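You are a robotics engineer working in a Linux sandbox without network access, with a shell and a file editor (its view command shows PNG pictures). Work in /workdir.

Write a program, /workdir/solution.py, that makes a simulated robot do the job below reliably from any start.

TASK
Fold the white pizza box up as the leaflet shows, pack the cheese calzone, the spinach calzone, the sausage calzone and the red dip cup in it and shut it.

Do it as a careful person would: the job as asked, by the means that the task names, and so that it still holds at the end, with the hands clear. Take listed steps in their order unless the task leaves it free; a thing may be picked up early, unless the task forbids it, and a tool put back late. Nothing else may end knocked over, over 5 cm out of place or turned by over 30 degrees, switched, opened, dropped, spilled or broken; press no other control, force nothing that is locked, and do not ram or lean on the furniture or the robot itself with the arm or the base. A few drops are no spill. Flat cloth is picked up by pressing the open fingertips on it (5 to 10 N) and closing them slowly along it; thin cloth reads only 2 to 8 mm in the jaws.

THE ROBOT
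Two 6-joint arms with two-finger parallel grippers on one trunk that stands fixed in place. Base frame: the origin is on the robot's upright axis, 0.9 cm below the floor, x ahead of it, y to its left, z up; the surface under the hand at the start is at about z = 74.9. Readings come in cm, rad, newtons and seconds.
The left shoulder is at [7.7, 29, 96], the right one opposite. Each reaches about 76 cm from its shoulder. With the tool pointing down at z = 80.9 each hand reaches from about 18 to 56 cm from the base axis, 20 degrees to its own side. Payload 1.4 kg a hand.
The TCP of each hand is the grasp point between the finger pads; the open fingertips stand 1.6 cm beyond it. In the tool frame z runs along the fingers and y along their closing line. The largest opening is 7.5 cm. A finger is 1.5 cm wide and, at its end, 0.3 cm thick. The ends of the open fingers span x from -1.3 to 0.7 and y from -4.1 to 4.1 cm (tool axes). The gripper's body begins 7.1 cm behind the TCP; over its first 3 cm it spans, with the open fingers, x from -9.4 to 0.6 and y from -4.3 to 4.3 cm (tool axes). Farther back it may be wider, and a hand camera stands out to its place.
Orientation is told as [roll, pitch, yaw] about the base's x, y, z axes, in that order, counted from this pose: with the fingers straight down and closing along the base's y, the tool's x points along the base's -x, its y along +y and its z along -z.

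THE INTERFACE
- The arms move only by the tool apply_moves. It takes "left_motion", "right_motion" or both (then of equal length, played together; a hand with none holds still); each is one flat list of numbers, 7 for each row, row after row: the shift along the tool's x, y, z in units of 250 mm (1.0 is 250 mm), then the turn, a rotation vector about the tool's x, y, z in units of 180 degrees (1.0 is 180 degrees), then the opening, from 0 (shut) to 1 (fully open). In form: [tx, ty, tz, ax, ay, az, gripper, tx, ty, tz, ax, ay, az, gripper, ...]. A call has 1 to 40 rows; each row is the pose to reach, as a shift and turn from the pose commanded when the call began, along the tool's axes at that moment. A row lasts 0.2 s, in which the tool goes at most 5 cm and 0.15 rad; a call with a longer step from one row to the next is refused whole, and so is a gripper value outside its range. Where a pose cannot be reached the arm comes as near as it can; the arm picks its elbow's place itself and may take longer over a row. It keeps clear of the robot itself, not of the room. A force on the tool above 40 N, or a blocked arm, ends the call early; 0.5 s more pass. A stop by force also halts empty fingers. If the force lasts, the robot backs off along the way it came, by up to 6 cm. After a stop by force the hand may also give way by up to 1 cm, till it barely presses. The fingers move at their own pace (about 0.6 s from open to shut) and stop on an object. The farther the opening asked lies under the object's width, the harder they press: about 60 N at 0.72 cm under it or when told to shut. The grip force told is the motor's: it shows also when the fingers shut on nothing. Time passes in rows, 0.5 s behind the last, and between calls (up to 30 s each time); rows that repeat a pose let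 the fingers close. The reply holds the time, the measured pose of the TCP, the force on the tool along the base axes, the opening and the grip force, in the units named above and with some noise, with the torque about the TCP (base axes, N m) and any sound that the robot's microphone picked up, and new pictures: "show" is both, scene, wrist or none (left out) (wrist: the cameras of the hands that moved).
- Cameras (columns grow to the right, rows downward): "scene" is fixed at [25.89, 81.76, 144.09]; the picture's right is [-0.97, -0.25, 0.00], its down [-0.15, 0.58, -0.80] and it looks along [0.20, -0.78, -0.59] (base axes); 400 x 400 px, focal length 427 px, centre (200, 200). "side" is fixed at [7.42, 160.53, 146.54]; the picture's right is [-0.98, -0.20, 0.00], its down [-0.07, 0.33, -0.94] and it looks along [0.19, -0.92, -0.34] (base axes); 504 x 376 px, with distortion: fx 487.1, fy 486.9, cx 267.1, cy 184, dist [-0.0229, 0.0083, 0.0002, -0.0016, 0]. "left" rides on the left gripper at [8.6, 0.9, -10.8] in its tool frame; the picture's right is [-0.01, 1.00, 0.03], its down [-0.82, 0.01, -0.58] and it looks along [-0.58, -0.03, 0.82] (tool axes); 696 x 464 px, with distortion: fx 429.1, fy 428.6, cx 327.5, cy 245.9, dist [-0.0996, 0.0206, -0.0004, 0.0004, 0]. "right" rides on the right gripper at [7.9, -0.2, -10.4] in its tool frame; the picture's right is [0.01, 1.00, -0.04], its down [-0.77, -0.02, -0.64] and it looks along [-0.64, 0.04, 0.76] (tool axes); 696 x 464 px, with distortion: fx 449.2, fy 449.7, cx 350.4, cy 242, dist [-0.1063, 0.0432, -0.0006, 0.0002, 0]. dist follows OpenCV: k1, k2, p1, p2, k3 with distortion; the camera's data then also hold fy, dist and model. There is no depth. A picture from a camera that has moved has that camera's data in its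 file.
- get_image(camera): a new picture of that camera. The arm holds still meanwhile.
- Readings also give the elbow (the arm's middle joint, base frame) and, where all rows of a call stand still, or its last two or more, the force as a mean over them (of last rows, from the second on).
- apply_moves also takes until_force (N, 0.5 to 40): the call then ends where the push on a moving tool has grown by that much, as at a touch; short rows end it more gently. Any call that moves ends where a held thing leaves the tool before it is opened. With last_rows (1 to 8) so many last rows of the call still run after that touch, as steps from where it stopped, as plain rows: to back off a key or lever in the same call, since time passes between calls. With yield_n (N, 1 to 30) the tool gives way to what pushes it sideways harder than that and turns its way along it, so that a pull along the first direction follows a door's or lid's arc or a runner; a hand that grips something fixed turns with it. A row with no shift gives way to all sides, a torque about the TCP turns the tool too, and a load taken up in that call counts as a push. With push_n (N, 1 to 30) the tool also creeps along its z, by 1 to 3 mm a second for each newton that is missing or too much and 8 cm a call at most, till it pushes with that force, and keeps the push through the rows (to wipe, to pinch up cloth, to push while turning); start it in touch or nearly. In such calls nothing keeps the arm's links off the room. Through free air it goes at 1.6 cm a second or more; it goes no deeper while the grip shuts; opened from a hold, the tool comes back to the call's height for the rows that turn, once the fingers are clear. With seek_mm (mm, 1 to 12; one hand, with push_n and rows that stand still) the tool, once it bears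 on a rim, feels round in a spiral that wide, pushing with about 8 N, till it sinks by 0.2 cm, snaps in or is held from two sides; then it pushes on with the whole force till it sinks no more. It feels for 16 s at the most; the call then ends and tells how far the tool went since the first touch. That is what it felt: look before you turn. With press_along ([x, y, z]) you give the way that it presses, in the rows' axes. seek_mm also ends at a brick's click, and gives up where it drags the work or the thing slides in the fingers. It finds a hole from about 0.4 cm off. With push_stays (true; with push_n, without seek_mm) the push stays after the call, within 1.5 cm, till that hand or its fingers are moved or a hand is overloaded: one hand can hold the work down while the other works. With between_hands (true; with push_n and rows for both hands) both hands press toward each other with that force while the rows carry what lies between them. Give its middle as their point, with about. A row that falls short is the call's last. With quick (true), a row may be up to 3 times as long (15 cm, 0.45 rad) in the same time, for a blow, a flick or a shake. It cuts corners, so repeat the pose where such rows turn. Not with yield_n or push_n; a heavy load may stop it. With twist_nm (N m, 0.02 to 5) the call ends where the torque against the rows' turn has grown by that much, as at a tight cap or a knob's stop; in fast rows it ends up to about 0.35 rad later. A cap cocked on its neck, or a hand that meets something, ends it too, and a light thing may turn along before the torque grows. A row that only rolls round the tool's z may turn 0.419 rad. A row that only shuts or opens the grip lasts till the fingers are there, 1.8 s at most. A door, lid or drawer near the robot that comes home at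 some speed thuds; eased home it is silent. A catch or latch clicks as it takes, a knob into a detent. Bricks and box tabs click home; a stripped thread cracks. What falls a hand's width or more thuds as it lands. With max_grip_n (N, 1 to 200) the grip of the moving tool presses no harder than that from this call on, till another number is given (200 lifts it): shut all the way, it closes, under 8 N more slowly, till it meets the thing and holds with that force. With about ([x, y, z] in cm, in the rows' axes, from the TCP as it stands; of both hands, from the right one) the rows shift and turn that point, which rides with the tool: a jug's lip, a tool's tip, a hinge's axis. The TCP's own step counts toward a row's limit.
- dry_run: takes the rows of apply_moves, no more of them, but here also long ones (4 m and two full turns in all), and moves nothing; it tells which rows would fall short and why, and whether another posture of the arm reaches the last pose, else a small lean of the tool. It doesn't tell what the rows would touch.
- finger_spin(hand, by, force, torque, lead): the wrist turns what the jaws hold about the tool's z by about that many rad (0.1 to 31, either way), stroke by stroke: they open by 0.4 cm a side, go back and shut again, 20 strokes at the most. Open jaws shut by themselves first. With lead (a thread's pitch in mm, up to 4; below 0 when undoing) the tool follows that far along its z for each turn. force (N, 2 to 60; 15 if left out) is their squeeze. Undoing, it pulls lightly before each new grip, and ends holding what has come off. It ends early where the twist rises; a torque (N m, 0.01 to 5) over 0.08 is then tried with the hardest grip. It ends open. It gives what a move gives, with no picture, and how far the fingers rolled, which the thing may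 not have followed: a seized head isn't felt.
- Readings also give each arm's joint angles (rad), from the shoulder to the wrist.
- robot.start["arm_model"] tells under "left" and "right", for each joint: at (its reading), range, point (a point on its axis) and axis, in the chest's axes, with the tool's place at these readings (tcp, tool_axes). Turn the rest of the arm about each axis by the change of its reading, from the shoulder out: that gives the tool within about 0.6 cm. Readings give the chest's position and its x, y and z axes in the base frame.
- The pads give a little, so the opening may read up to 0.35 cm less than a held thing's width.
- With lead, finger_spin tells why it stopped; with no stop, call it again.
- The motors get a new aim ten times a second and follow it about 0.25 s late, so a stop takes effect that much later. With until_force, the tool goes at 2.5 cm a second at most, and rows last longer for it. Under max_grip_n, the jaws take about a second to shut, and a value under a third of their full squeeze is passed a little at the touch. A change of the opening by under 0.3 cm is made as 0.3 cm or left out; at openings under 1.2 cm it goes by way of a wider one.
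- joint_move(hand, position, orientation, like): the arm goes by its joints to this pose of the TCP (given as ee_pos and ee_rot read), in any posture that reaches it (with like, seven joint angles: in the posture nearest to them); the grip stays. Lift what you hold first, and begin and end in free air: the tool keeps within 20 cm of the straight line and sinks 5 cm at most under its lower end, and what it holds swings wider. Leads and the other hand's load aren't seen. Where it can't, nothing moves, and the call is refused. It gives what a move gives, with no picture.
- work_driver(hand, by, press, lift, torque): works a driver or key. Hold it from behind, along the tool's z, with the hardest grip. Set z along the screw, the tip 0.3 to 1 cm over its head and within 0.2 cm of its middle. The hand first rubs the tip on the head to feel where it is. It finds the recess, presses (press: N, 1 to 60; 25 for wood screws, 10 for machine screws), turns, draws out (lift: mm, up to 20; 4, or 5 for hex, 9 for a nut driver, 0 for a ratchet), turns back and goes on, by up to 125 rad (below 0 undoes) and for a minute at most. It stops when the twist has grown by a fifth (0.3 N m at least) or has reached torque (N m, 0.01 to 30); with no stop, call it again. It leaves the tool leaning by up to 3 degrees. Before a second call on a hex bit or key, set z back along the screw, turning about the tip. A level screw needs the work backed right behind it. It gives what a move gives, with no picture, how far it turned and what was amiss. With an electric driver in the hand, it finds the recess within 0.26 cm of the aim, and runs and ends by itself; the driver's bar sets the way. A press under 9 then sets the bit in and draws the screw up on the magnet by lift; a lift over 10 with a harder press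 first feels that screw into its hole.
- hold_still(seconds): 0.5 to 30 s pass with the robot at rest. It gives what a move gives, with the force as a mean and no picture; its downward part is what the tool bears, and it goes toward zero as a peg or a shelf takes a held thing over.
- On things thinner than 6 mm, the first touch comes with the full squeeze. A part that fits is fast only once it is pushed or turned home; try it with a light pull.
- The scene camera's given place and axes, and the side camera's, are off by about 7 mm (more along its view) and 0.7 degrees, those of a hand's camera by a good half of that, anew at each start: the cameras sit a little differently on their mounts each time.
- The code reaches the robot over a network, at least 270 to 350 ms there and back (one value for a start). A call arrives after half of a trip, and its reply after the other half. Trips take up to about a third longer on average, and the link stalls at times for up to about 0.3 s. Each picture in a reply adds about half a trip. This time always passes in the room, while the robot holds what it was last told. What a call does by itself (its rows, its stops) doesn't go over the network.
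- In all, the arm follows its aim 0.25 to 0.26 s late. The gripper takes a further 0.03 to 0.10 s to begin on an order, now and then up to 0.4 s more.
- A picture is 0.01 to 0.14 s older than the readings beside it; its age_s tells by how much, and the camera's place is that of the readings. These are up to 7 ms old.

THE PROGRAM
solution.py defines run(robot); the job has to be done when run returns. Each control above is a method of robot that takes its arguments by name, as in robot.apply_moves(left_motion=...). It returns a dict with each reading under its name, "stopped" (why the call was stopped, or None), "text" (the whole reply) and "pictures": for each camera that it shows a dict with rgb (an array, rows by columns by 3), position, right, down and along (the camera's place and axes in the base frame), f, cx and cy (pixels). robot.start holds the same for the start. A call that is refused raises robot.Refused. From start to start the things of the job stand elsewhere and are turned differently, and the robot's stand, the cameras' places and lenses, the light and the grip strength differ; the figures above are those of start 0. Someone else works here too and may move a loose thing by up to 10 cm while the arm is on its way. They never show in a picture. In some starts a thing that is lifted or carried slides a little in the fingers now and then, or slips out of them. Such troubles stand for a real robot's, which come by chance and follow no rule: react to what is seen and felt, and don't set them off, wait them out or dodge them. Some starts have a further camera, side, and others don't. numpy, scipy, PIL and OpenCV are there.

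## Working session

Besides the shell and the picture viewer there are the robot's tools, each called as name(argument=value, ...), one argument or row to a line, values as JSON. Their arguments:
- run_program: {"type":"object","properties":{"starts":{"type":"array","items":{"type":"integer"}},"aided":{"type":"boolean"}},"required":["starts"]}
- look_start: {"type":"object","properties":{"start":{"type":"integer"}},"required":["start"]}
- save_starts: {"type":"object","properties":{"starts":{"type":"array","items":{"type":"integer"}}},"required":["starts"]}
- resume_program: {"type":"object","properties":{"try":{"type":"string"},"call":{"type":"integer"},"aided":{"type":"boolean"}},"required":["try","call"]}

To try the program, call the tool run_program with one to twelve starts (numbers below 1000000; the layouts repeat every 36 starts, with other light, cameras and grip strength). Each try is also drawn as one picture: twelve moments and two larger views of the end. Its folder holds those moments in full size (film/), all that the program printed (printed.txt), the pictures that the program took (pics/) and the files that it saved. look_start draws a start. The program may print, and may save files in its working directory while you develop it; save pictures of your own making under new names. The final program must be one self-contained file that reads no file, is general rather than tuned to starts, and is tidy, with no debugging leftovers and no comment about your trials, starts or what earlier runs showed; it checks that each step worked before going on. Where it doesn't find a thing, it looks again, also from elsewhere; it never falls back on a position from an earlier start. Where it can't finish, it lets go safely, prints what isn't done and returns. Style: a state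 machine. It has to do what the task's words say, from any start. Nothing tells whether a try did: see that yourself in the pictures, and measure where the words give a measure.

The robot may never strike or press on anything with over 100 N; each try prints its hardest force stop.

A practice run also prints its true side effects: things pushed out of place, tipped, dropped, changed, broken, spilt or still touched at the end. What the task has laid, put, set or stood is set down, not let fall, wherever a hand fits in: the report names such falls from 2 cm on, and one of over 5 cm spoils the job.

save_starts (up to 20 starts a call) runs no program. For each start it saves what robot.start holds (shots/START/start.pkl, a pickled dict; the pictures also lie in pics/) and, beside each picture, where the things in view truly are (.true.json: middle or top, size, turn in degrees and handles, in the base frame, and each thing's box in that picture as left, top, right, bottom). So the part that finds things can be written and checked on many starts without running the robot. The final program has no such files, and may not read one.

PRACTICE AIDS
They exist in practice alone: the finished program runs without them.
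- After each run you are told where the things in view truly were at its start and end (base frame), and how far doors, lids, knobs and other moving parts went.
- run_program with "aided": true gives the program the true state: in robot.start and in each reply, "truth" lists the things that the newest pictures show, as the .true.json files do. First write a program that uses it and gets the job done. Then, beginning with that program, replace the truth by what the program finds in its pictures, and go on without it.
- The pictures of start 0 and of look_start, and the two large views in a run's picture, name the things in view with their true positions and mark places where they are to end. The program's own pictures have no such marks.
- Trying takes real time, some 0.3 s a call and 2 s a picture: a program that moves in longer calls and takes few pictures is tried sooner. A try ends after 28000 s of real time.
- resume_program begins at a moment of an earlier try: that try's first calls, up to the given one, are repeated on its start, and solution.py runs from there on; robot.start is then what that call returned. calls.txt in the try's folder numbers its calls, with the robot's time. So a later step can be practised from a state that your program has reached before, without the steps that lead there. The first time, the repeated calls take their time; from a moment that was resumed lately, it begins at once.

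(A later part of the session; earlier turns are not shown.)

run_program(
  starts=[1,5,7,9,12,15,22,26],
  aided=true,
)

```text
start 1: the program ran to its end; ended at 1046 s after 326 calls; force stops 0; side effects: none; picture: runs/081_start1/film.png
truly, at the start (base frame, cm): white pizza box middle [44.6, 11.2, 73.4], turned 159.0 degrees; cheese calzone middle [59.7, -37.8, 74.3], turned -35.0 degrees; white pizza box inside top [44.6, 11.1, 73.6], turned 159.0 degrees; spinach calzone middle [69.2, 30.2, 74.3], turned 45.0 degrees; sausage calzone middle [31.9, 38.5, 74.3], turned 71.0 degrees; red dip cup middle [30.1, -39.9, 74.6], turned -95.0 degrees; white pizza box right side middle [32.6, 15.8, 73.4], turned to 0.0 degrees (shut 90.0, open 0.0); white pizza box right back ear middle [28.0, 3.4, 73.4], turned to 0.0 degrees (shut 90.0, open 0.0); white pizza box right front ear middle [37.3, 28.2, 73.4], turned to -0.0 degrees (shut 90.0, open 0.0); white pizza box back wall middle [39.9, -1.2, 73.4], turned to -0.0 degrees (shut 90.0, open 0.0); filling hopper middle [50.7, -71.5, 76.5], turned 84.0 degrees; white pizza box lid flap middle [31.1, -24.8, 73.4], turned to 0.0 degrees (shut 90.0, open 0.0); white pizza box front wall middle [49.3, 23.7, 73.4], turned to -0.0 degrees (shut 90.0, open 0.0); white pizza box wall top middle [50.4, 26.5, 73.4], turned to -0.0 degrees (shut 90.0, open 0.0); white pizza box right lid wing middle [24.2, -9.4, 73.4], turned to 0.0 degrees (shut 90.0, open 0.0); white pizza box inner wall middle [51.4, 29.3, 73.4], turned to 0.0 degrees (shut 90.0, open 0.0)
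truly, at the end (base frame, cm): white pizza box middle [38.9, 6.9, 73.5], turned 175.0 degrees; cheese calzone middle [59.7, -37.8, 74.3], turned -35.0 degrees; white pizza box inside top [38.9, 6.7, 73.6], turned 175.0 degrees; spinach calzone middle [69.2, 30.2, 74.3], turned 45.0 degrees; sausage calzone middle [31.9, 38.5, 74.3], turned 71.0 degrees; red dip cup middle [30.1, -39.9, 74.6], turned -95.0 degrees; white pizza box lid flap middle [35.7, -31.5, 73.5], turned to 0.0 degrees (shut 90.0, open 0.0); white pizza box wall top middle [40.0, 21.0, 77.9], turned to 20.7 degrees (shut 90.0, open 0.0); white pizza box inner wall middle [39.9, 19.1, 79.8], turned to 71.6 degrees (shut 90.0, open 0.0); white pizza box right front ear middle [32.2, 18.2, 76.4], turned to 82.0 degrees (shut 90.0, open 0.0); white pizza box right lid wing middle [24.9, -18.5, 73.5], turned to 0.1 degrees (shut 90.0, open 0.0); white pizza box front wall middle [39.9, 19.2, 75.5], turned to 50.1 degrees (shut 90.0, open 0.0); white pizza box lid middle [36.7, -19.1, 73.4], turned to 0.0 degrees (shut 90.0, open 0.0); white pizza box left front ear middle [47.7, 17.2, 76.7], turned to 76.8 degrees (shut 90.0, open 0.0); white pizza box left lid wing middle [48.5, -20.5, 73.5], turned to 0.2 degrees (shut 90.0, open 0.0); white pizza box right side middle [28.5, 7.7, 76.1], turned to 83.7 degrees (shut 90.0, open 0.0)
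truly, parts that move: white pizza box right side turns from 90 (shut) to 0 (open) degrees: 0 at the start, 0 to 149 on the way, 83.7 at the end; white pizza box right back ear turns from 90 (shut) to 0 (open) degrees: 0 at the start, -34.1 to 166.7 on the way, 87.6 at the end; white pizza box right front ear turns from 90 (shut) to 0 (open) degrees: -0 at the start, -34.2 to 136.1 on the way, 82 at the end; white pizza box back wall turns from 90 (shut) to 0 (open) degrees: -0 at the start, -0 to 1.1 on the way, -0 at the end; white pizza box lid flap turns from 90 (shut) to 0 (open) degrees: 0 at the start, 0 to 0 on the way, 0 at the end; white pizza box front wall turns from 90 (shut) to 0 (open) degrees: -0 at the start, -5.2 to 91.9 on the way, 50.1 at the end; white pizza box wall top turns from 90 (shut) to 0 (open) degrees: -0 at the start, -0.3 to 71.1 on the way, 20.7 at the end; white pizza box right lid wing turns from 90 (shut) to 0 (open) degrees: 0 at the start, 0 to 0.1 on the way, 0.1 at the end
Not done: roll the front wall over the ears, fold the lid's wings and flap, pack the food, shut the lid, check the shut box. Last trouble: it did not work in several tries.
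[326] END FRONT faults 0 cpu 88

start 5: the program ran to its end; ended at 1080 s after 323 calls; force stops 0; side effects: none; picture: runs/081_start5/film.png
truly, at the start (base frame, cm): white pizza box middle [33.0, 17.0, 75.0], turned -177.0 degrees; cheese calzone middle [51.8, 42.2, 75.9], turned -169.0 degrees; white pizza box inside top [33.0, 16.8, 75.2], turned -177.0 degrees; spinach calzone middle [38.9, -45.2, 75.9], turned 125.0 degrees; sausage calzone middle [24.7, 43.5, 75.9], turned 169.0 degrees; red dip cup middle [41.9, -27.5, 76.2], turned -160.0 degrees; white pizza box right lid wing middle [22.6, -10.1, 75.0], turned to 0.0 degrees (shut 90.0, open 0.0); white pizza box front wall middle [32.3, 30.3, 75.0], turned to -0.0 degrees (shut 90.0, open 0.0); white pizza box lid middle [34.3, -9.1, 75.0], turned to 0.0 degrees (shut 90.0, open 0.0); white pizza box right back ear middle [20.9, 3.1, 75.0], turned to 0.0 degrees (shut 90.0, open 0.0); white pizza box wall top middle [32.2, 33.2, 75.0], turned to -0.0 degrees (shut 90.0, open 0.0); white pizza box back wall middle [33.7, 3.6, 75.0], turned to -0.0 degrees (shut 90.0, open 0.0); white pizza box inner wall middle [32.0, 36.2, 75.0], turned to 0.0 degrees (shut 90.0, open 0.0); white pizza box right side middle [20.2, 16.3, 75.0], turned to 0.0 degrees (shut 90.0, open 0.0); white pizza box left side middle [45.8, 17.6, 75.0], turned to 0.0 degrees (shut 90.0, open 0.0); white pizza box right front ear middle [19.5, 29.5, 75.0], turned to -0.0 degrees (shut 90.0, open 0.0)
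truly, at the end (base frame, cm): white pizza box middle [38.5, 15.1, 75.1], turned 176.0 degrees; cheese calzone middle [51.8, 42.2, 75.9], turned -169.0 degrees; white pizza box inside top [38.5, 14.9, 75.2], turned 176.0 degrees; spinach calzone middle [38.9, -45.2, 75.9], turned 125.0 degrees; sausage calzone middle [24.7, 43.5, 75.9], turned 169.0 degrees; red dip cup middle [45.9, -39.3, 76.2], turned 169.0 degrees; white pizza box inner wall middle [39.5, 28.7, 82.2], turned to 53.1 degrees (shut 90.0, open 0.0); white pizza box right front ear middle [31.4, 26.6, 78.2], turned to 77.8 degrees (shut 90.0, open 0.0); white pizza box wall top middle [39.5, 29.3, 79.5], turned to 3.2 degrees (shut 90.0, open 0.0); white pizza box front wall middle [39.4, 27.4, 77.1], turned to 50.9 degrees (shut 90.0, open 0.0); white pizza box lid flap middle [35.8, -23.3, 75.1], turned to 0.0 degrees (shut 90.0, open 0.0); white pizza box left front ear middle [46.9, 25.3, 78.1], turned to 81.2 degrees (shut 90.0, open 0.0); white pizza box right side middle [27.9, 15.8, 77.7], turned to 78.0 degrees (shut 90.0, open 0.0); white pizza box right lid wing middle [24.9, -10.5, 75.1], turned to 0.1 degrees (shut 90.0, open 0.0); white pizza box lid middle [36.7, -11.0, 75.0], turned to -0.0 degrees (shut 90.0, open 0.0); filling hopper middle [59.4, -62.2, 78.1], turned 94.0 degrees
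truly, parts that move: white pizza box right lid wing turns from 90 (shut) to 0 (open) degrees: 0 at the start, 0 to 0.1 on the way, 0.1 at the end; white pizza box front wall turns from 90 (shut) to 0 (open) degrees: -0 at the start, -0.1 to 92.8 on the way, 50.9 at the end; white pizza box lid turns from 90 (shut) to 0 (open) degrees: 0 at the start, 0 to 0 on the way, -0 at the end; white pizza box right back ear turns from 90 (shut) to 0 (open) degrees: 0 at the start, -23.9 to 163.1 on the way, 85.6 at the end; white pizza box wall top turns from 90 (shut) to 0 (open) degrees: -0 at the start, -0.4 to 15 on the way, 3.2 at the end; white pizza box back wall turns from 90 (shut) to 0 (open) degrees: -0 at the start, -0.1 to 1.2 on the way, -0 at the end; white pizza box inner wall turns from 90 (shut) to 0 (open) degrees: 0 at the start, 0 to 94.6 on the way, 53.1 at the end; white pizza box right side turns from 90 (shut) to 0 (open) degrees: 0 at the start, 0 to 145.9 on the way, 78 at the end
Not done: roll the front wall over the ears, fold the lid's wings and flap, pack the food, shut the lid, check the shut box. Last trouble: it did not work in several tries.
[323] END FRONT faults 0 cpu 95

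start 7: the program ran to its end; ended at 2095 s after 667 calls; force stops 0; side effects: none; picture: runs/081_start7/film.png
truly, at the start (base frame, cm): white pizza box middle [44.5, 5.7, 73.8], turned 165.0 degrees; cheese calzone middle [34.0, 35.0, 74.7], turned 25.0 degrees; white pizza box inside top [44.4, 5.5, 74.0], turned 165.0 degrees; spinach calzone middle [49.7, 50.0, 74.7], turned -79.0 degrees; sausage calzone middle [58.2, -32.2, 74.7], turned 52.0 degrees; red dip cup middle [56.1, -42.5, 75.0], turned 37.0 degrees; white pizza box right front ear middle [35.6, 21.9, 73.8], turned to -0.0 degrees (shut 90.0, open 0.0); white pizza box front wall middle [48.0, 18.6, 73.8], turned to -0.0 degrees (shut 90.0, open 0.0); white pizza box wall top middle [48.8, 21.4, 73.8], turned to -0.0 degrees (shut 90.0, open 0.0); white pizza box inner wall middle [49.6, 24.3, 73.8], turned to 0.0 degrees (shut 90.0, open 0.0); white pizza box right side middle [32.1, 9.1, 73.8], turned to 0.0 degrees (shut 90.0, open 0.0); white pizza box lid flap middle [34.2, -31.4, 73.8], turned to 0.0 degrees (shut 90.0, open 0.0); white pizza box left front ear middle [60.3, 15.1, 73.8], turned to -0.0 degrees (shut 90.0, open 0.0); white pizza box right back ear middle [28.6, -3.7, 73.8], turned to 0.0 degrees (shut 90.0, open 0.0); white pizza box left side middle [56.8, 2.3, 73.8], turned to 0.0 degrees (shut 90.0, open 0.0); white pizza box back wall middle [40.9, -7.1, 73.8], turned to -0.0 degrees (shut 90.0, open 0.0)
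truly, at the end (base frame, cm): white pizza box middle [45.5, 14.1, 73.8], turned 173.0 degrees; cheese calzone middle [41.3, 8.9, 75.0], turned -5.0 degrees; white pizza box inside top [45.5, 13.9, 74.0], turned 173.0 degrees; spinach calzone middle [40.8, 17.3, 75.0], turned -97.0 degrees; sausage calzone middle [49.0, 18.6, 75.0], turned 173.0 degrees; red dip cup middle [50.0, 8.2, 75.3], turned 151.0 degrees; white pizza box lid flap middle [41.3, -22.5, 77.1], turned to 71.9 degrees (shut 90.0, open 0.0); white pizza box right lid wing middle [32.3, -11.0, 76.7], turned to 73.8 degrees (shut 90.0, open 0.0); white pizza box lid middle [42.5, -11.8, 74.6], turned to -3.6 degrees (shut 90.0, open 0.0); white pizza box left lid wing middle [52.0, -13.2, 76.7], turned to 93.8 degrees (shut 90.0, open 0.0); white pizza box right back ear middle [37.1, 4.5, 76.5], turned to 87.5 degrees (shut 90.0, open 0.0); white pizza box back wall middle [44.0, 0.9, 74.1], turned to 5.4 degrees (shut 90.0, open 0.0); white pizza box left back ear middle [51.6, 3.0, 76.5], turned to 89.9 degrees (shut 90.0, open 0.0); white pizza box wall top middle [46.7, 24.4, 79.2], turned to 71.5 degrees (shut 90.0, open 0.0); white pizza box front wall middle [46.8, 24.7, 76.5], turned to 89.8 degrees (shut 90.0, open 0.0); white pizza box inner wall middle [46.7, 24.0, 76.7], turned to 107.3 degrees (shut 90.0, open 0.0)
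truly, parts that move: white pizza box right front ear turns from 90 (shut) to 0 (open) degrees: -0 at the start, -71.1 to 137.9 on the way, 89.6 at the end; white pizza box front wall turns from 90 (shut) to 0 (open) degrees: -0 at the start, -0.2 to 91 on the way, 89.8 at the end; white pizza box wall top turns from 90 (shut) to 0 (open) degrees: -0 at the start, -0.5 to 78.2 on the way, 71.5 at the end; white pizza box inner wall turns from 90 (shut) to 0 (open) degrees: 0 at the start, 0 to 123 on the way, 107.3 at the end; white pizza box right side turns from 90 (shut) to 0 (open) degrees: 0 at the start, 0 to 158.9 on the way, 88.7 at the end; white pizza box lid flap turns from 90 (shut) to 0 (open) degrees: 0 at the start, 0 to 138.9 on the way, 71.9 at the end; white pizza box left front ear turns from 90 (shut) to 0 (open) degrees: -0 at the start, -22 to 139 on the way, 89.6 at the end; white pizza box right back ear turns from 90 (shut) to 0 (open) degrees: 0 at the start, -71.1 to 167.6 on the way, 87.5 at the end
[667] END SHUT faults 0 cpu 182

start 9: the program ran to its end; ended at 1070 s after 331 calls; force stops 0; side effects: none; picture: runs/081_start9/film.png
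truly, at the start (base frame, cm): white pizza box middle [47.8, 8.8, 75.0], turned 174.0 degrees; cheese calzone middle [28.6, 37.2, 75.9], turned 103.0 degrees; white pizza box inside top [47.8, 8.7, 75.2], turned 174.0 degrees; spinach calzone middle [31.0, 51.5, 75.9], turned -177.0 degrees; sausage calzone middle [48.7, -47.2, 75.9], turned -160.0 degrees; red dip cup middle [33.2, -33.5, 76.2], turned 53.0 degrees; white pizza box right side middle [35.0, 10.1, 75.0], turned to 0.0 degrees (shut 90.0, open 0.0); white pizza box right back ear middle [33.8, -3.1, 75.0], turned to 0.0 degrees (shut 90.0, open 0.0); white pizza box right lid wing middle [33.5, -16.4, 75.0], turned to 0.0 degrees (shut 90.0, open 0.0); white pizza box right front ear middle [36.3, 23.3, 75.0], turned to -0.0 degrees (shut 90.0, open 0.0); white pizza box back wall middle [46.5, -4.4, 75.0], turned to -0.0 degrees (shut 90.0, open 0.0); white pizza box lid middle [45.3, -17.2, 75.0], turned to 0.0 degrees (shut 90.0, open 0.0); white pizza box front wall middle [49.1, 22.1, 75.0], turned to -0.0 degrees (shut 90.0, open 0.0); white pizza box wall top middle [49.4, 25.1, 75.0], turned to -0.0 degrees (shut 90.0, open 0.0); white pizza box inner wall middle [49.6, 28.0, 75.0], turned to 0.0 degrees (shut 90.0, open 0.0); white pizza box lid flap middle [44.1, -29.5, 75.0], turned to 0.0 degrees (shut 90.0, open 0.0)
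truly, at the end (base frame, cm): white pizza box middle [38.2, 12.2, 75.0], turned -175.0 degrees; cheese calzone middle [41.4, 48.1, 75.9], turned 179.0 degrees; white pizza box inside top [38.2, 12.0, 75.2], turned -175.0 degrees; spinach calzone middle [31.0, 51.5, 75.9], turned -177.0 degrees; sausage calzone middle [48.7, -47.2, 75.9], turned -160.0 degrees; red dip cup middle [33.2, -33.5, 76.2], turned 53.0 degrees; white pizza box inner wall middle [36.9, 26.0, 82.0], turned to 56.8 degrees (shut 90.0, open 0.0); white pizza box wall top middle [36.8, 26.6, 79.3], turned to 1.1 degrees (shut 90.0, open 0.0); white pizza box right front ear middle [29.6, 22.3, 78.0], turned to 80.5 degrees (shut 90.0, open 0.0); white pizza box front wall middle [37.0, 24.6, 77.0], turned to 48.4 degrees (shut 90.0, open 0.0); white pizza box lid flap middle [41.7, -26.1, 75.0], turned to 0.0 degrees (shut 90.0, open 0.0); white pizza box left front ear middle [45.2, 24.0, 78.3], turned to 74.7 degrees (shut 90.0, open 0.0); filling hopper middle [51.4, -59.4, 78.1], turned 64.0 degrees; white pizza box right lid wing middle [28.8, -15.3, 75.0], turned to 0.1 degrees (shut 90.0, open 0.0); white pizza box right side middle [27.7, 11.2, 77.7], turned to 82.5 degrees (shut 90.0, open 0.0); white pizza box lid middle [40.6, -13.8, 75.0], turned to 0.0 degrees (shut 90.0, open 0.0)
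truly, parts that move: white pizza box right side turns from 90 (shut) to 0 (open) degrees: 0 at the start, 0 to 147.8 on the way, 82.5 at the end; white pizza box right back ear turns from 90 (shut) to 0 (open) degrees: 0 at the start, -29.6 to 168.1 on the way, 88.3 at the end; white pizza box right lid wing turns from 90 (shut) to 0 (open) degrees: 0 at the start, 0 to 0.1 on the way, 0.1 at the end; white pizza box right front ear turns from 90 (shut) to 0 (open) degrees: -0 at the start, -29.6 to 143 on the way, 80.5 at the end; white pizza box back wall turns from 90 (shut) to 0 (open) degrees: -0 at the start, -0.3 to 0.8 on the way, -0 at the end; white pizza box lid turns from 90 (shut) to 0 (open) degrees: 0 at the start, 0 to 0 on the way, 0 at the end; white pizza box front wall turns from 90 (shut) to 0 (open) degrees: -0 at the start, -0.1 to 93.8 on the way, 48.4 at the end; white pizza box wall top turns from 90 (shut) to 0 (open) degrees: -0 at the start, -0.3 to 14.6 on the way, 1.1 at the end
Not done: roll the front wall over the ears, fold the lid's wings and flap, pack the food, shut the lid, check the shut box. Last trouble: it did not work in several tries.
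[331] END FRONT faults 0 cpu 83

start 12: the program ran to its end; ended at 1189 s after 376 calls; force stops 0; side effects: none; picture: runs/081_start12/film.png
truly, at the start (base frame, cm): white pizza box middle [38.2, 0.2, 74.5], turned 161.0 degrees; cheese calzone middle [32.9, -48.0, 75.4], turned 39.0 degrees; white pizza box inside top [38.2, 0.1, 74.7], turned 161.0 degrees; spinach calzone middle [47.1, 36.2, 75.4], turned -89.0 degrees; sausage calzone middle [70.1, 27.4, 75.4], turned -158.0 degrees; red dip cup middle [45.0, -43.1, 75.7], turned -61.0 degrees; filling hopper middle [40.9, -70.9, 77.6], turned 83.0 degrees; white pizza box lid flap middle [25.4, -36.0, 74.5], turned to 0.0 degrees (shut 90.0, open 0.0); white pizza box left lid wing middle [40.5, -28.7, 74.5], turned to 0.0 degrees (shut 90.0, open 0.0); yellow finger guard middle [49.1, -80.1, 77.5], turned 62.0 degrees; white pizza box lid middle [29.5, -24.4, 74.5], turned to 0.0 degrees (shut 90.0, open 0.0); white pizza box right front ear middle [30.6, 17.0, 74.5], turned to -0.0 degrees (shut 90.0, open 0.0); slotted block middle [50.8, -81.1, 75.3], turned 62.0 degrees; yellow finger guard middle [52.6, -82.0, 77.5], turned 62.0 degrees; white pizza box inner wall middle [44.7, 18.4, 74.5], turned to 0.0 degrees (shut 90.0, open 0.0); white pizza box right lid wing middle [18.3, -20.8, 74.5], turned to 0.0 degrees (shut 90.0, open 0.0)
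truly, at the end (base frame, cm): white pizza box middle [41.0, 11.0, 74.5], turned 167.0 degrees; cheese calzone middle [32.9, -48.0, 75.4], turned 39.0 degrees; white pizza box inside top [40.9, 10.8, 74.7], turned 167.0 degrees; spinach calzone middle [47.1, 36.2, 75.4], turned -89.0 degrees; sausage calzone middle [70.1, 27.4, 75.4], turned -158.0 degrees; red dip cup middle [45.0, -43.1, 75.7], turned -61.0 degrees; white pizza box right front ear middle [35.6, 23.9, 77.8], turned to 69.8 degrees (shut 90.0, open 0.0); white pizza box lid flap middle [32.3, -26.5, 74.6], turned to 0.0 degrees (shut 90.0, open 0.0); white pizza box inner wall middle [44.6, 26.8, 78.5], turned to 73.7 degrees (shut 90.0, open 0.0); white pizza box wall top middle [44.6, 26.8, 75.8], turned to 10.0 degrees (shut 90.0, open 0.0); white pizza box front wall middle [44.0, 23.9, 75.1], turned to 12.4 degrees (shut 90.0, open 0.0); white pizza box right side middle [30.4, 13.4, 77.1], turned to 74.7 degrees (shut 90.0, open 0.0); filling hopper middle [40.9, -70.9, 77.6], turned 83.0 degrees; white pizza box lid middle [35.1, -14.5, 74.5], turned to -0.0 degrees (shut 90.0, open 0.0); white pizza box left front ear middle [51.4, 20.2, 77.8], turned to 70.2 degrees (shut 90.0, open 0.0); white pizza box right lid wing middle [23.5, -12.1, 74.6], turned to 0.1 degrees (shut 90.0, open 0.0)
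truly, parts that move: white pizza box lid flap turns from 90 (shut) to 0 (open) degrees: 0 at the start, 0 to 0 on the way, 0 at the end; white pizza box left lid wing turns from 90 (shut) to 0 (open) degrees: 0 at the start, 0 to 0.2 on the way, 0.2 at the end; white pizza box lid turns from 90 (shut) to 0 (open) degrees: 0 at the start, -0.1 to 0.1 on the way, -0 at the end; white pizza box right front ear turns from 90 (shut) to 0 (open) degrees: -0 at the start, -71.9 to 134 on the way, 69.8 at the end; white pizza box inner wall turns from 90 (shut) to 0 (open) degrees: 0 at the start, 0 to 126 on the way, 73.7 at the end; white pizza box right lid wing turns from 90 (shut) to 0 (open) degrees: 0 at the start, 0 to 0.1 on the way, 0.1 at the end; white pizza box back wall turns from 90 (shut) to 0 (open) degrees: -0 at the start, -0.8 to 0.3 on the way, 0 at the end; white pizza box left back ear turns from 90 (shut) to 0 (open) degrees: 0 at the start, -9.1 to 172 on the way, 89.9 at the end
Not done: roll the front wall over the ears, fold the lid's wings and flap, pack the food, shut the lid, check the shut box. Last trouble: it did not work in several tries.
[376] END FRONT faults 0 cpu 93

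start 15: the program ran to its end; ended at 1142 s after 348 calls; force stops 0; side effects: none; picture: runs/081_start15/film.png
truly, at the start (base frame, cm): white pizza box middle [43.3, 8.7, 73.8], turned -155.0 degrees; cheese calzone middle [51.0, 50.4, 74.6], turned 96.0 degrees; white pizza box inside top [43.4, 8.6, 73.9], turned -155.0 degrees; spinach calzone middle [46.3, -35.0, 74.6], turned -2.0 degrees; sausage calzone middle [41.3, 47.8, 74.6], turned -18.0 degrees; red dip cup middle [28.8, -19.1, 74.9], turned 60.0 degrees; white pizza box right side middle [31.7, 3.3, 73.8], turned to 0.0 degrees (shut 90.0, open 0.0); white pizza box inner wall middle [35.2, 26.2, 73.8], turned to 0.0 degrees (shut 90.0, open 0.0); white pizza box wall top middle [36.4, 23.5, 73.8], turned to -0.0 degrees (shut 90.0, open 0.0); white pizza box right back ear middle [37.3, -8.7, 73.8], turned to 0.0 degrees (shut 90.0, open 0.0); white pizza box front wall middle [37.7, 20.8, 73.8], turned to -0.0 degrees (shut 90.0, open 0.0); white pizza box right front ear middle [26.1, 15.3, 73.8], turned to -0.0 degrees (shut 90.0, open 0.0); white pizza box left front ear middle [49.3, 26.1, 73.8], turned to -0.0 degrees (shut 90.0, open 0.0); white pizza box back wall middle [49.0, -3.4, 73.8], turned to -0.0 degrees (shut 90.0, open 0.0); white pizza box right lid wing middle [43.8, -20.3, 73.8], turned to 0.0 degrees (shut 90.0, open 0.0); white pizza box left side middle [54.9, 14.1, 73.8], turned to 0.0 degrees (shut 90.0, open 0.0)
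truly, at the end (base frame, cm): white pizza box middle [36.9, 12.1, 73.8], turned 178.0 degrees; cheese calzone middle [51.0, 50.4, 74.6], turned 96.0 degrees; white pizza box inside top [36.9, 11.9, 73.9], turned 178.0 degrees; spinach calzone middle [46.3, -35.0, 74.6], turned -2.0 degrees; sausage calzone middle [41.3, 47.8, 74.6], turned -18.0 degrees; red dip cup middle [35.6, -38.7, 74.9], turned -150.0 degrees; white pizza box inner wall middle [37.3, 25.8, 81.0], turned to 52.6 degrees (shut 90.0, open 0.0); white pizza box wall top middle [37.3, 26.3, 78.2], turned to 1.2 degrees (shut 90.0, open 0.0); white pizza box right front ear middle [29.7, 22.7, 76.6], turned to 88.6 degrees (shut 90.0, open 0.0); white pizza box lid flap middle [35.8, -26.4, 73.8], turned to 0.0 degrees (shut 90.0, open 0.0); white pizza box front wall middle [37.2, 24.4, 75.9], turned to 51.6 degrees (shut 90.0, open 0.0); white pizza box left front ear middle [45.2, 22.9, 77.0], turned to 76.6 degrees (shut 90.0, open 0.0); white pizza box right side middle [26.5, 12.4, 76.4], turned to 85.4 degrees (shut 90.0, open 0.0); white pizza box right lid wing middle [24.3, -14.0, 73.8], turned to 0.3 degrees (shut 90.0, open 0.0); white pizza box lid middle [36.1, -14.0, 73.8], turned to -0.0 degrees (shut 90.0, open 0.0); white pizza box left lid wing middle [47.9, -14.7, 73.8], turned to 0.1 degrees (shut 90.0, open 0.0)
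truly, parts that move: white pizza box right side turns from 90 (shut) to 0 (open) degrees: 0 at the start, 0 to 152.2 on the way, 85.4 at the end; white pizza box inner wall turns from 90 (shut) to 0 (open) degrees: 0 at the start, -0.1 to 90.3 on the way, 52.6 at the end; white pizza box wall top turns from 90 (shut) to 0 (open) degrees: -0 at the start, -0 to 12.4 on the way, 1.2 at the end; white pizza box right back ear turns from 90 (shut) to 0 (open) degrees: 0 at the start, -47.2 to 169.5 on the way, 89.5 at the end; white pizza box front wall turns from 90 (shut) to 0 (open) degrees: -0 at the start, -14.4 to 93.5 on the way, 51.6 at the end; white pizza box right front ear turns from 90 (shut) to 0 (open) degrees: -0 at the start, -47.2 to 168.3 on the way, 88.6 at the end; white pizza box left front ear turns from 90 (shut) to 0 (open) degrees: -0 at the start, -5.9 to 145.4 on the way, 76.6 at the end; white pizza box back wall turns from 90 (shut) to 0 (open) degrees: -0 at the start, -0.1 to 3.1 on the way, 0 at the end
Not done: roll the front wall over the ears, fold the lid's wings and flap, pack the food, shut the lid, check the shut box. Last trouble: it did not work in several tries.
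[348] END FRONT faults 0 cpu 101

start 22: the program ran to its end; ended at 1083 s after 339 calls; force stops 0; side effects: none; picture: runs/081_start22/film.png
truly, at the start (base frame, cm): white pizza box middle [41.6, 22.0, 73.5], turned -177.0 degrees; cheese calzone middle [31.1, -35.8, 74.4], turned 66.0 degrees; white pizza box inside top [41.6, 21.9, 73.7], turned -177.0 degrees; spinach calzone middle [27.0, 52.6, 74.4], turned 132.0 degrees; sausage calzone middle [55.5, 52.8, 74.4], turned 137.0 degrees; red dip cup middle [32.7, -17.6, 74.7], turned -81.0 degrees; white pizza box right front ear middle [28.2, 34.7, 73.5], turned to -0.0 degrees (shut 90.0, open 0.0); white pizza box right lid wing middle [31.0, -5.0, 73.5], turned to 0.0 degrees (shut 90.0, open 0.0); white pizza box right back ear middle [29.4, 8.2, 73.5], turned to 0.0 degrees (shut 90.0, open 0.0); white pizza box right side middle [28.8, 21.5, 73.5], turned to 0.0 degrees (shut 90.0, open 0.0); white pizza box front wall middle [41.0, 35.4, 73.5], turned to -0.0 degrees (shut 90.0, open 0.0); white pizza box wall top middle [40.8, 38.3, 73.5], turned to -0.0 degrees (shut 90.0, open 0.0); white pizza box inner wall middle [40.7, 41.3, 73.5], turned to 0.0 degrees (shut 90.0, open 0.0); white pizza box lid middle [42.8, -4.1, 73.5], turned to 0.0 degrees (shut 90.0, open 0.0); white pizza box back wall middle [42.2, 8.7, 73.5], turned to -0.0 degrees (shut 90.0, open 0.0); white pizza box lid flap middle [43.3, -16.4, 73.5], turned to 0.0 degrees (shut 90.0, open 0.0)
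truly, at the end (base frame, cm): white pizza box middle [38.4, 11.8, 73.5], turned 176.0 degrees; cheese calzone middle [31.1, -35.8, 74.4], turned 66.0 degrees; white pizza box inside top [38.4, 11.6, 73.7], turned 176.0 degrees; spinach calzone middle [27.0, 52.6, 74.4], turned 132.0 degrees; sausage calzone middle [55.5, 52.8, 74.4], turned 137.0 degrees; red dip cup middle [38.8, -39.4, 74.7], turned -143.0 degrees; white pizza box inner wall middle [39.3, 26.2, 80.6], turned to 45.3 degrees (shut 90.0, open 0.0); white pizza box right front ear middle [30.9, 23.4, 76.9], turned to 74.5 degrees (shut 90.0, open 0.0); white pizza box wall top middle [39.3, 26.2, 77.8], turned to 1.2 degrees (shut 90.0, open 0.0); white pizza box lid flap middle [35.9, -26.6, 73.5], turned to 0.0 degrees (shut 90.0, open 0.0); white pizza box front wall middle [39.2, 24.2, 75.5], turned to 48.5 degrees (shut 90.0, open 0.0); white pizza box left front ear middle [46.7, 22.1, 76.5], turned to 80.6 degrees (shut 90.0, open 0.0); white pizza box right side middle [27.5, 12.5, 76.0], turned to 72.0 degrees (shut 90.0, open 0.0); white pizza box right lid wing middle [24.9, -13.9, 73.5], turned to 0.0 degrees (shut 90.0, open 0.0); white pizza box lid middle [36.7, -14.3, 73.5], turned to 0.1 degrees (shut 90.0, open 0.0); filling hopper middle [61.7, -58.3, 76.6], turned 93.0 degrees
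truly, parts that move: white pizza box right front ear turns from 90 (shut) to 0 (open) degrees: -0 at the start, -0 to 142.9 on the way, 74.5 at the end; white pizza box right lid wing turns from 90 (shut) to 0 (open) degrees: 0 at the start, 0 to 0 on the way, 0 at the end; white pizza box right back ear turns from 90 (shut) to 0 (open) degrees: 0 at the start, 0 to 172 on the way, 90.3 at the end; white pizza box right side turns from 90 (shut) to 0 (open) degrees: 0 at the start, 0 to 121.5 on the way, 72 at the end; white pizza box front wall turns from 90 (shut) to 0 (open) degrees: -0 at the start, -0.1 to 92.3 on the way, 48.5 at the end; white pizza box wall top turns from 90 (shut) to 0 (open) degrees: -0 at the start, -0 to 14.2 on the way, 1.2 at the end; white pizza box inner wall turns from 90 (shut) to 0 (open) degrees: 0 at the start, -0.1 to 80.3 on the way, 45.3 at the end; white pizza box lid turns from 90 (shut) to 0 (open) degrees: 0 at the start, -0.1 to 0.1 on the way, 0.1 at the end
Not done: roll the front wall over the ears, fold the lid's wings and flap, pack the food, shut the lid, check the shut box. Last trouble: it did not work in several tries.
[339] END FRONT faults 0 cpu 96

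start 26: the program ran to its end; ended at 1300 s after 407 calls; force stops 0; side effects: none; picture: runs/081_start26/film.png
truly, at the start (base frame, cm): white pizza box middle [46.6, 8.0, 74.0], turned -155.0 degrees; cheese calzone middle [52.5, 41.3, 74.8], turned -163.0 degrees; white pizza box inside top [46.7, 7.9, 74.1], turned -155.0 degrees; spinach calzone middle [38.6, 38.6, 74.8], turned -48.0 degrees; sausage calzone middle [74.1, -35.8, 74.8], turned -10.0 degrees; red dip cup middle [38.3, -38.8, 75.1], turned 140.0 degrees; white pizza box right front ear middle [29.4, 14.6, 74.0], turned to -0.0 degrees (shut 90.0, open 0.0); white pizza box wall top middle [39.7, 22.8, 74.0], turned to -0.0 degrees (shut 90.0, open 0.0); white pizza box front wall middle [40.9, 20.1, 74.0], turned to -0.0 degrees (shut 90.0, open 0.0); white pizza box inner wall middle [38.4, 25.5, 74.0], turned to 0.0 degrees (shut 90.0, open 0.0); white pizza box right side middle [35.0, 2.6, 74.0], turned to 0.0 degrees (shut 90.0, open 0.0); white pizza box right back ear middle [40.7, -9.4, 74.0], turned to 0.0 degrees (shut 90.0, open 0.0); white pizza box left front ear middle [52.5, 25.5, 74.0], turned to -0.0 degrees (shut 90.0, open 0.0); white pizza box right lid wing middle [47.2, -21.0, 74.0], turned to 0.0 degrees (shut 90.0, open 0.0); white pizza box back wall middle [52.3, -4.0, 74.0], turned to -0.0 degrees (shut 90.0, open 0.0); white pizza box left side middle [58.2, 13.5, 74.0], turned to 0.0 degrees (shut 90.0, open 0.0)
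truly, at the end (base frame, cm): white pizza box middle [35.1, 9.5, 74.0], turned 177.0 degrees; cheese calzone middle [52.5, 41.3, 74.8], turned -163.0 degrees; white pizza box inside top [35.1, 9.3, 74.1], turned 177.0 degrees; spinach calzone middle [38.6, 38.6, 74.8], turned -48.0 degrees; sausage calzone middle [74.1, -35.8, 74.8], turned -10.0 degrees; red dip cup middle [38.3, -38.8, 75.1], turned 140.0 degrees; white pizza box wall top middle [35.8, 23.4, 78.5], turned to 32.8 degrees (shut 90.0, open 0.0); white pizza box lid flap middle [33.0, -28.9, 74.0], turned to 0.0 degrees (shut 90.0, open 0.0); white pizza box inner wall middle [35.7, 21.1, 79.8], turned to 72.6 degrees (shut 90.0, open 0.0); white pizza box right front ear middle [28.1, 20.6, 76.9], turned to 82.4 degrees (shut 90.0, open 0.0); white pizza box front wall middle [35.7, 21.8, 76.1], turned to 51.9 degrees (shut 90.0, open 0.0); white pizza box left front ear middle [43.4, 19.9, 77.1], turned to 79.5 degrees (shut 90.0, open 0.0); white pizza box right lid wing middle [21.8, -16.3, 74.0], turned to 0.1 degrees (shut 90.0, open 0.0); white pizza box lid middle [33.7, -16.6, 74.0], turned to -0.0 degrees (shut 90.0, open 0.0); white pizza box right side middle [24.6, 10.1, 76.6], turned to 83.6 degrees (shut 90.0, open 0.0); white pizza box left lid wing middle [45.4, -17.6, 74.0], turned to 0.4 degrees (shut 90.0, open 0.0)
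truly, parts that move: white pizza box right front ear turns from 90 (shut) to 0 (open) degrees: -0 at the start, -29.7 to 145 on the way, 82.4 at the end; white pizza box wall top turns from 90 (shut) to 0 (open) degrees: -0 at the start, -0.6 to 64.8 on the way, 32.8 at the end; white pizza box front wall turns from 90 (shut) to 0 (open) degrees: -0 at the start, -6.3 to 92.1 on the way, 51.9 at the end; white pizza box inner wall turns from 90 (shut) to 0 (open) degrees: 0 at the start, -0.1 to 123 on the way, 72.6 at the end; white pizza box right side turns from 90 (shut) to 0 (open) degrees: 0 at the start, 0 to 147.5 on the way, 83.6 at the end; white pizza box right back ear turns from 90 (shut) to 0 (open) degrees: 0 at the start, -29.6 to 165.2 on the way, 86.2 at the end; white pizza box left front ear turns from 90 (shut) to 0 (open) degrees: -0 at the start, -9.4 to 137.6 on the way, 79.5 at the end; white pizza box right lid wing turns from 90 (shut) to 0 (open) degrees: 0 at the start, 0 to 0.1 on the way, 0.1 at the end
Not done: roll the front wall over the ears, fold the lid's wings and flap, pack the food, shut the lid, check the shut box. Last trouble: left arm: the arm would meet the robot's body.
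[407] END FRONT faults 1 cpu 111
```

```bash
cd /workdir && cat ln; cat tools/lg.py; ./ln 081 'FRONT|SHUT' 190
```

```text
#!/bin/bash
# ./ln RUN [grep] : notes
for d in /workdir/runs/$1*; do echo "== ${d##*/}"; grep -E "${2:-.}" $d/notes.txt | cut -c1-${3:-190}; done
"""python3 tools/lg.py RUN a b [panel or thing ...]: hand in the (believed at step start) box frame, true box shift"""
import pickle,glob,sys,numpy as np,zlib
for m in 'head kin cam box solid see'.split(): exec(open(f'/workdir/dev/{m}.py').read())
TRUE=eval(open('/workdir/dev/dev.py').read().split('TRUE = ')[1].split('}')[0]+'}')
d=sorted(glob.glob(f'/workdir/runs/{sys.argv[1]}*'))[0]; L=pickle.load(open(d+'/log.pkl','rb')); tru={}; b=None
ch={h:Chain(h,pickle.load(open('/workdir/shots/18/start.pkl','rb'))['arm_model'][h]) for h in SIDE}; er={h:Errors(ch[h]) for h in SIDE}; st=None
f=lambda v,n=1:','.join(f'{x:.{n}f}' for x in v)
for e in L:
    o=e['out']
    for t in o.get('truth',[]):
        n=t['name'].replace('white pizza box ','')
        if n=='white pizza box': b=level(*t['centre'][:2],t['yaw'],t['centre'][2]); tilt=t['tilt']
        else: tru[TRUE.get(n,n.split()[0])]=t
    if st and int(sys.argv[2])<=e['n']<=int(sys.argv[3]):
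        A,E,K=pickle.loads(zlib.decompress(st))[:3]
        for h in [k[:-7] for k in e['kw'] if 'motion' in k]:
            er[h].weights=E[h]; T=inv(K['B'])@er[h].true(pose_of(o[h+'_ee_pos'],o[h+'_ee_rot']))@A[h]['offset']; M=inv(b0)@b
            print(e['n'],h[0],'<'.join(e['tag'].split('<')[:2])[:18],f(apply(T,TIP)),'F',f(K['B'][:3,:3].T@o[h+'_contact_force'],0),f"w{o[h+'_grip_width']} g{o[h+'_gripper_force']:.0f}",'box',f(M[:2,3]),f'{yaw_of(M)/DEG:.0f}',f't{tilt}'*(tilt>0),
                  *['-' if n not in tru else f"{tru[n]['now']:.0f}" if 'now' in tru[n] else f(apply(inv(b),tru[n]['centre']))+f"/{tru[n]['yaw']:.0f}/{tru[n]['tilt']}" for n in sys.argv[4:]],(o['stopped'] or '')[:70])
    if 'state' in e: st=e['state']; b0=b
== 081_start1
[326] END FRONT faults 0 cpu 88
== 081_start12
[376] END FRONT faults 0 cpu 93
== 081_start15
[348] END FRONT faults 0 cpu 101
== 081_start22
[339] END FRONT faults 0 cpu 96
== 081_start26
[407] END FRONT faults 1 cpu 111
== 081_start5
[323] END FRONT faults 0 cpu 95
== 081_start7
[667] END SHUT faults 0 cpu 182
== 081_start9
[331] END FRONT faults 0 cpu 83
```

```bash
cd /workdir && cat runs/081_start7/notes.txt | cut -c1-170; ./ln 081 'Roll|MISREAD|FAULT' 170
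```

```text
[20] SURVEY [44.4  5.5 74. ] 165 ([44.5, 5.7, 73.8], 165.0) inland 19.5 ca[ 58. -33.] ca[49. 51.] ca[34. 36.] cu[ 56. -43.] [0.1 0.5 0.1] [-0.1  0.   0.1]
[35] 20 Pinch s+ r(-20,1,6,46)  v0.71 ^46 s+=18(19) be+=0(0) | 44.4 5.5 165 e0.0,0.3,0
[60] 35 Sweep s+ l(20,1,0,-20,-20) r(-6,4,30,90,225) v0.70 sw161/12 ^159 s+=91(91) be+=-35(-34) | 44.3 5.6 165 e0.2,0.1,-0
[69] 60 Move s+ r(-10,1,0,1)  v0.95 ^91 s+=87(87) be+=-35(-34) | 38.5 5.3 176 e0.1,0.2,0
[84] 69 Pinch s- l(-20,1,6,46)  v0.71 ^0 s-=0(0) be-=0(0) | 37.6 5.3 177 e-0.0,0.1,-0
[99] 84 Pinch s- l(-10,1,6,46)  v0.67 ^0 s-=0(0) be-=0(0) | 35.9 5.2 179 e0.0,0.1,0
[112] 99 Pinch s- l(-10,1,3,46)  v0.65 ^8 s-=8(10) be-=0(0) | 35.1 4.8 180 e0.0,0.3,0
[131]   MISREAD fe-=1(58)
[131] 112 Sweep s- l(-30,1,0,-10,-10) r(0,8,30,90,135) v0.51 sw167/5 ^28 s-=10(10) be-=0(0) | 34.7 5.3 182 e0.1,0.2,-1
[156] 131 Sweep s- l(-40,1,0,-20,-20) r(0,8,15,90,135) v0.44 sw161/11 ^144 s-=83(83) be-=-8(-8) | 34.6 5.5 182 e0.1,0.0,0
[171] 156 Pinch inner l(10,1,2.5,36)  v0.70 ^30 inner=8(8) rim=-0(0) | 34.4 5.5 182 e0.3,0.0,-0
[179] 171 Move s- l(-20,1,0,1)  v0.90 ^86 s-=84(83) be-=-8(-8) | 38.1 6.0 178 e0.2,-0.0,-1
[193] 179 Pinch inner l(0,1,2.5,46)  v0.90 ^49 inner=21(21) rim=0(0) | 38.0 5.5 178 e0.2,0.1,0
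[214] 193 Ear fe- l(15,315,225) r(0,26,0,0,180) v0.90 sw142/7 ^139 fe-=74(74) s-=77(77) | 38.0 5.6 178 e0.2,-0.0,0
[236] 214 Ear be- r(30,90,270) l(6,-8,30,270,135) v0.80 sw171/8 ^171 be-=90(91) s-=74(74) | 38.3 5.7 178 e-0.1,-0.1,0
[245] 236 Move s+ l(0,-1,0,1)  v1.00 ^87 s+=87(88) be+=-34(-34) | 45.0 8.9 177 e0.4,-0.2,-0
[265] 245 Ear fe+ l(15,270,270) r(6,26,0,0,180) v0.91 sw137/7 ^138 fe+=72(71) s+=87(86) | 45.2 8.8 177 e0.2,-0.1,-0
[286] 265 Ear be+ l(0,0,90) r(-6,26,42,90,180) v0.83 sw173/8 ^168 be+=88(94) s+=81(83) | 45.0 8.8 178 e0.4,-0.1,-1
[294] 286 Move s+ l(0,-1,-3,1)  v0.93 ^87 s+=87(87) be+=88(90) | 38.4 6.2 178 e0.2,-0.0,-1
[301] 294 Move s- l(-20,1,0,1)  v0.90 ^86 s-=84(83) be-=90(91) | 38.4 6.2 177 e0.2,0.0,-0
[345]   MISREAD front=90(70) rim=74(24) inner=105(79)
[345] 301 Roll front l(10,1,5) r(0,4,30,90,270) v0.51 sw173/7 sw261/10 ^91 front=90(90) rim=74(86) inner=105(94) s+=89(89) s-=88(89) fe+=90(90) fe-=90(90) | 38.9 6.5 173 
[362] 345 Pinch w- r(0,-1,0,46)  v1.00 ^0 w-=0(0) | 39.1 8.2 172 e0.1,-0.2,-0
[375] 362 Pinch w- r(0,-1,-4,46)  v0.80 ^3 w-=3(5) | 38.8 7.9 171 e0.2,0.1,-0
[391] 375 Pinch w- r(10,-1,4,46)  v0.71 ^47 w-=20(21) | 37.9 8.0 169 e0.2,0.2,-0
[402] 391 Move s- l(-20,1,0,1)  v0.90 ^88 s-=88(89) be-=90(89) | 41.0 15.2 178 e0.4,-0.1,-1
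[417] 402 Pinch w+ r(-10,1,0,36)  v0.74 ^42 w+=17(14) | 41.2 14.8 177 e0.3,0.4,-0
[441] 417 Sweep w- r(40,-1,0,-10,-10) l(6,22,15,315,45) v0.58 sw178/10 ^172 w-=94(94) | 41.4 15.2 177 e0.1,0.0,-0
[459] 441 Sweep w+ r(-40,1,0,-3,-5) l(0,22,42,315,180) v0.37 sw177/4 ^30 w+=18(17) | 41.5 14.2 178 e0.3,0.4,-0
[477] 459 Sweep w+ l(20,-1,-3,-3,-5) r(6,34,42,90,180) v0.32 sw180/5 ^40 w+=18(18) | 42.2 14.3 177 e0.7,-0.0,-0
[497] 477 Sweep w+ l(0,-1,-6,-10,-10) r(6,34,42,90,180) v0.28 sw179/5 ^45 w+=21(23) | 44.0 13.8 174 e0.6,-0.0,-0
[523] 497 Sweep w+ r(-30,1,3,-10,-10) l(6,22,30,270,180) v0.41 sw145/12 ^125 w+=74(75) | 44.4 13.7 174 e0.2,0.1,0
[538] 523 Pinch flap r(10,-1,-4,46)  v0.84 ^48 flap=20(23) | 44.7 14.2 173 e0.3,0.5,-0
[559] 538 Sweep flap r(0,-1,0,-20,-20) l(0,18,42,315,90) v0.76 sw148/6 ^139 flap=72(74) | 45.3 14.0 174 e0.3,0.1,-0
[578] 559 Carry calzone [34. 35.] l(0,0,0,0,0,4) v0.87 to [3.1 5.5]180 w4.9 d[-0.2 -0.  -0.1] seen [3.1 5.5] 0.6 true [3.6 5.6 1.2] 0
[595] 578 Carry calzone [49. 51.] l(180,0,-5,0,0,2) v0.83 to [ 5.1 -3.1]90 w4.73 d[0.  0.  0.1] seen [ 5.  -3.2] 0.7 true [ 5.1 -2.7  1.2] 0
[614] 595 Carry cup [ 56. -43.] r(320,0,-35,0,0,13) v0.62 to [-5.1  5.3]-60 w5.45 d[-0.1  0.1 -0.3] seen [-5.1  5.5] 0.4 true [-5.1  5.3  1.5] 0
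[633] 614 Carry calzone [ 58. -33.] r(0,0,-30,0,0,9) v0.58 to [ 0. 21.]-90 w4.7 d[0.2 0.  0.2] seen [-0.3 20. ] 0.6 true [-0.2 20.6  1.2] 0
[650] 633 Carry calzone [44. -6.] l(180,0,-20,0,0,0) v0.71 to [-3.1 -5. ]0 w4.81 d[ 0.2 -0.  -0.1] seen [-3.2 -5. ] 1.0 true [-2.9 -4.9  1.2] 0
[667] 650 LiftLid lid r(1,29,1,-20,0) l(-10,1) v0.89 ^9 back=5(3) lid=-4(0) flap=72(71) w+=74(72) w-=94(96) be+=88(88) be-=90(90) | 45.5 14.1 173 e-0.0,-0.0,-0
[667] ERROR     super().__init__(cell)
   File "solution.py", line 1999, in __init__
     self.helps = Ways(itertools.product(range(-30, 31, 10), (1, -1)), lambda fore, flip: 0.005 * abs(fore),
                       self.helping, 0, family("back"), 0.2)
   File "solution.py", line 1368, in __init__
     self.poses = np.array([poses(*key) for key in self.keys])
   File "solution.py", line 2064, in helping
     + super().helping(fore, flip) * (self.start < 100))
 TypeError: can't multiply sequence by non-int of type 'numpy.bool'

[667] END SHUT faults 0 cpu 182
== 081_start1
[57]   MISREAD fe+=-18(0)
[285]   MISREAD fe+=83(71) fe-=80(71)
[285] 239 Roll front l(10,1,5) r(0,4,30,90,270) v0.50 sw169/7 sw255/10 ^92 front=52(51) rim=39(23) inner=70(72) s+=84(86) s-=80(82) fe+=83(83) fe-=80(80) | 38.4 6.5 176 e
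[311] 285 Roll front l(0,1,5) r(0,1,42,90,270) v0.42 sw186/2 sw211/7 ^88 front=52(50) rim=21(27) inner=72(64) s+=84(85) s-=77(79) fe+=83(83) fe-=77(80) | 38.7 6.8 176 e0.
== 081_start12
[290]   MISREAD fe+=86(69)
[290] 243 Roll front l(0,1,5) r(0,1,42,90,270) v0.46 sw167/7 sw259/11 ^91 front=52(50) rim=37(28) inner=73(81) s+=88(90) s-=81(81) fe+=86(86) fe-=80(73) | 37.6 7.6 172 e0
[314] 290 Roll front l(-10,1,5) r(0,4,30,45,180) v0.27 sw204/3 sw219/6 ^90 front=51(51) rim=10(16) inner=74(57) s+=88(89) s-=81(81) fe+=86(90) fe-=80(78) | 38.6 8.6 172 e
[369]   MISREAD front=12(0) rim=10(31)
[369] 334 Roll front l(10,1,3.5) r(0,4,30,90,270) v0.33 sw180/8 sw255/1 ^90 front=12(12) rim=10(10) inner=74(75) s+=75(81) s-=76(75) fe+=70(76) fe-=70(71) | 40.6 11.3 167
== 081_start15
[301] 270 Roll front l(10,1,5) r(0,4,30,90,270) v0.51 sw168/7 sw198/7 ^93 front=52(48) rim=1(19) inner=53(40) s+=86(87) s-=76(76) fe+=89(87) fe-=77(74) | 38.2 12.0 177 e-
[334] 308 Roll front l(0,1,3.5) r(0,4,30,90,270) v0.50 sw170/3 sw198/7 ^94 front=53(49) rim=1(19) inner=53(40) s+=85(86) s-=76(76) fe+=89(87) fe-=77(75) | 37.9 12.0 178 e
== 081_start22
[71]   MISREAD s+=12(0)
[310] 279 Roll front l(0,1,5) r(0,4,30,90,270) v0.21 sw169/8 sw191/6 ^92 front=52(50) rim=1(12) inner=46(36) s+=72(73) s-=78(79) fe+=74(77) fe-=79(79) | 42.0 14.5 175 e-0
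== 081_start26
[158] FAULT EARS left arm: the arm would meet the robot's body
[359]   MISREAD fe-=80(71)
[359] 313 Roll front l(0,1,5) r(0,1,42,90,270) v0.47 sw171/7 sw265/12 ^92 front=52(53) rim=36(28) inner=72(81) s+=84(84) s-=80(80) fe+=82(75) fe-=80(80) | 41.7 13.8 177 e
[400]   MISREAD fe+=82(74)
[400] 374 Roll front l(10,1,3.5) r(6,4,30,90,270) v0.57 sw198/2 sw202/6 ^84 front=52(53) rim=33(29) inner=73(80) s+=84(85) s-=80(80) fe+=82(82) fe-=80(79) | 35.4 9.8 177 
== 081_start5
[145]   MISREAD be+=-10(0)
[301] 270 Roll front l(0,1,5) r(0,4,30,90,270) v0.51 sw169/7 sw199/7 ^93 front=52(50) rim=3(11) inner=53(45) s+=78(80) s-=82(83) fe+=79(77) fe-=82(80) | 38.0 15.1 176 e0.
== 081_start7
[131]   MISREAD fe-=1(58)
[345]   MISREAD front=90(70) rim=74(24) inner=105(79)
[345] 301 Roll front l(10,1,5) r(0,4,30,90,270) v0.51 sw173/7 sw261/10 ^91 front=90(90) rim=74(86) inner=105(94) s+=89(89) s-=88(89) fe+=90(90) fe-=90(90) | 38.9 6.5 173 
== 081_start9
[309]   MISREAD rim=1(22)
[309] 278 Roll front l(0,1,5) r(0,4,30,90,270) v0.24 sw169/7 sw200/7 ^94 front=51(46) rim=1(1) inner=57(42) s+=81(83) s-=76(76) fe+=80(76) fe-=76(75) | 40.7 15.0 177 e0.2
```

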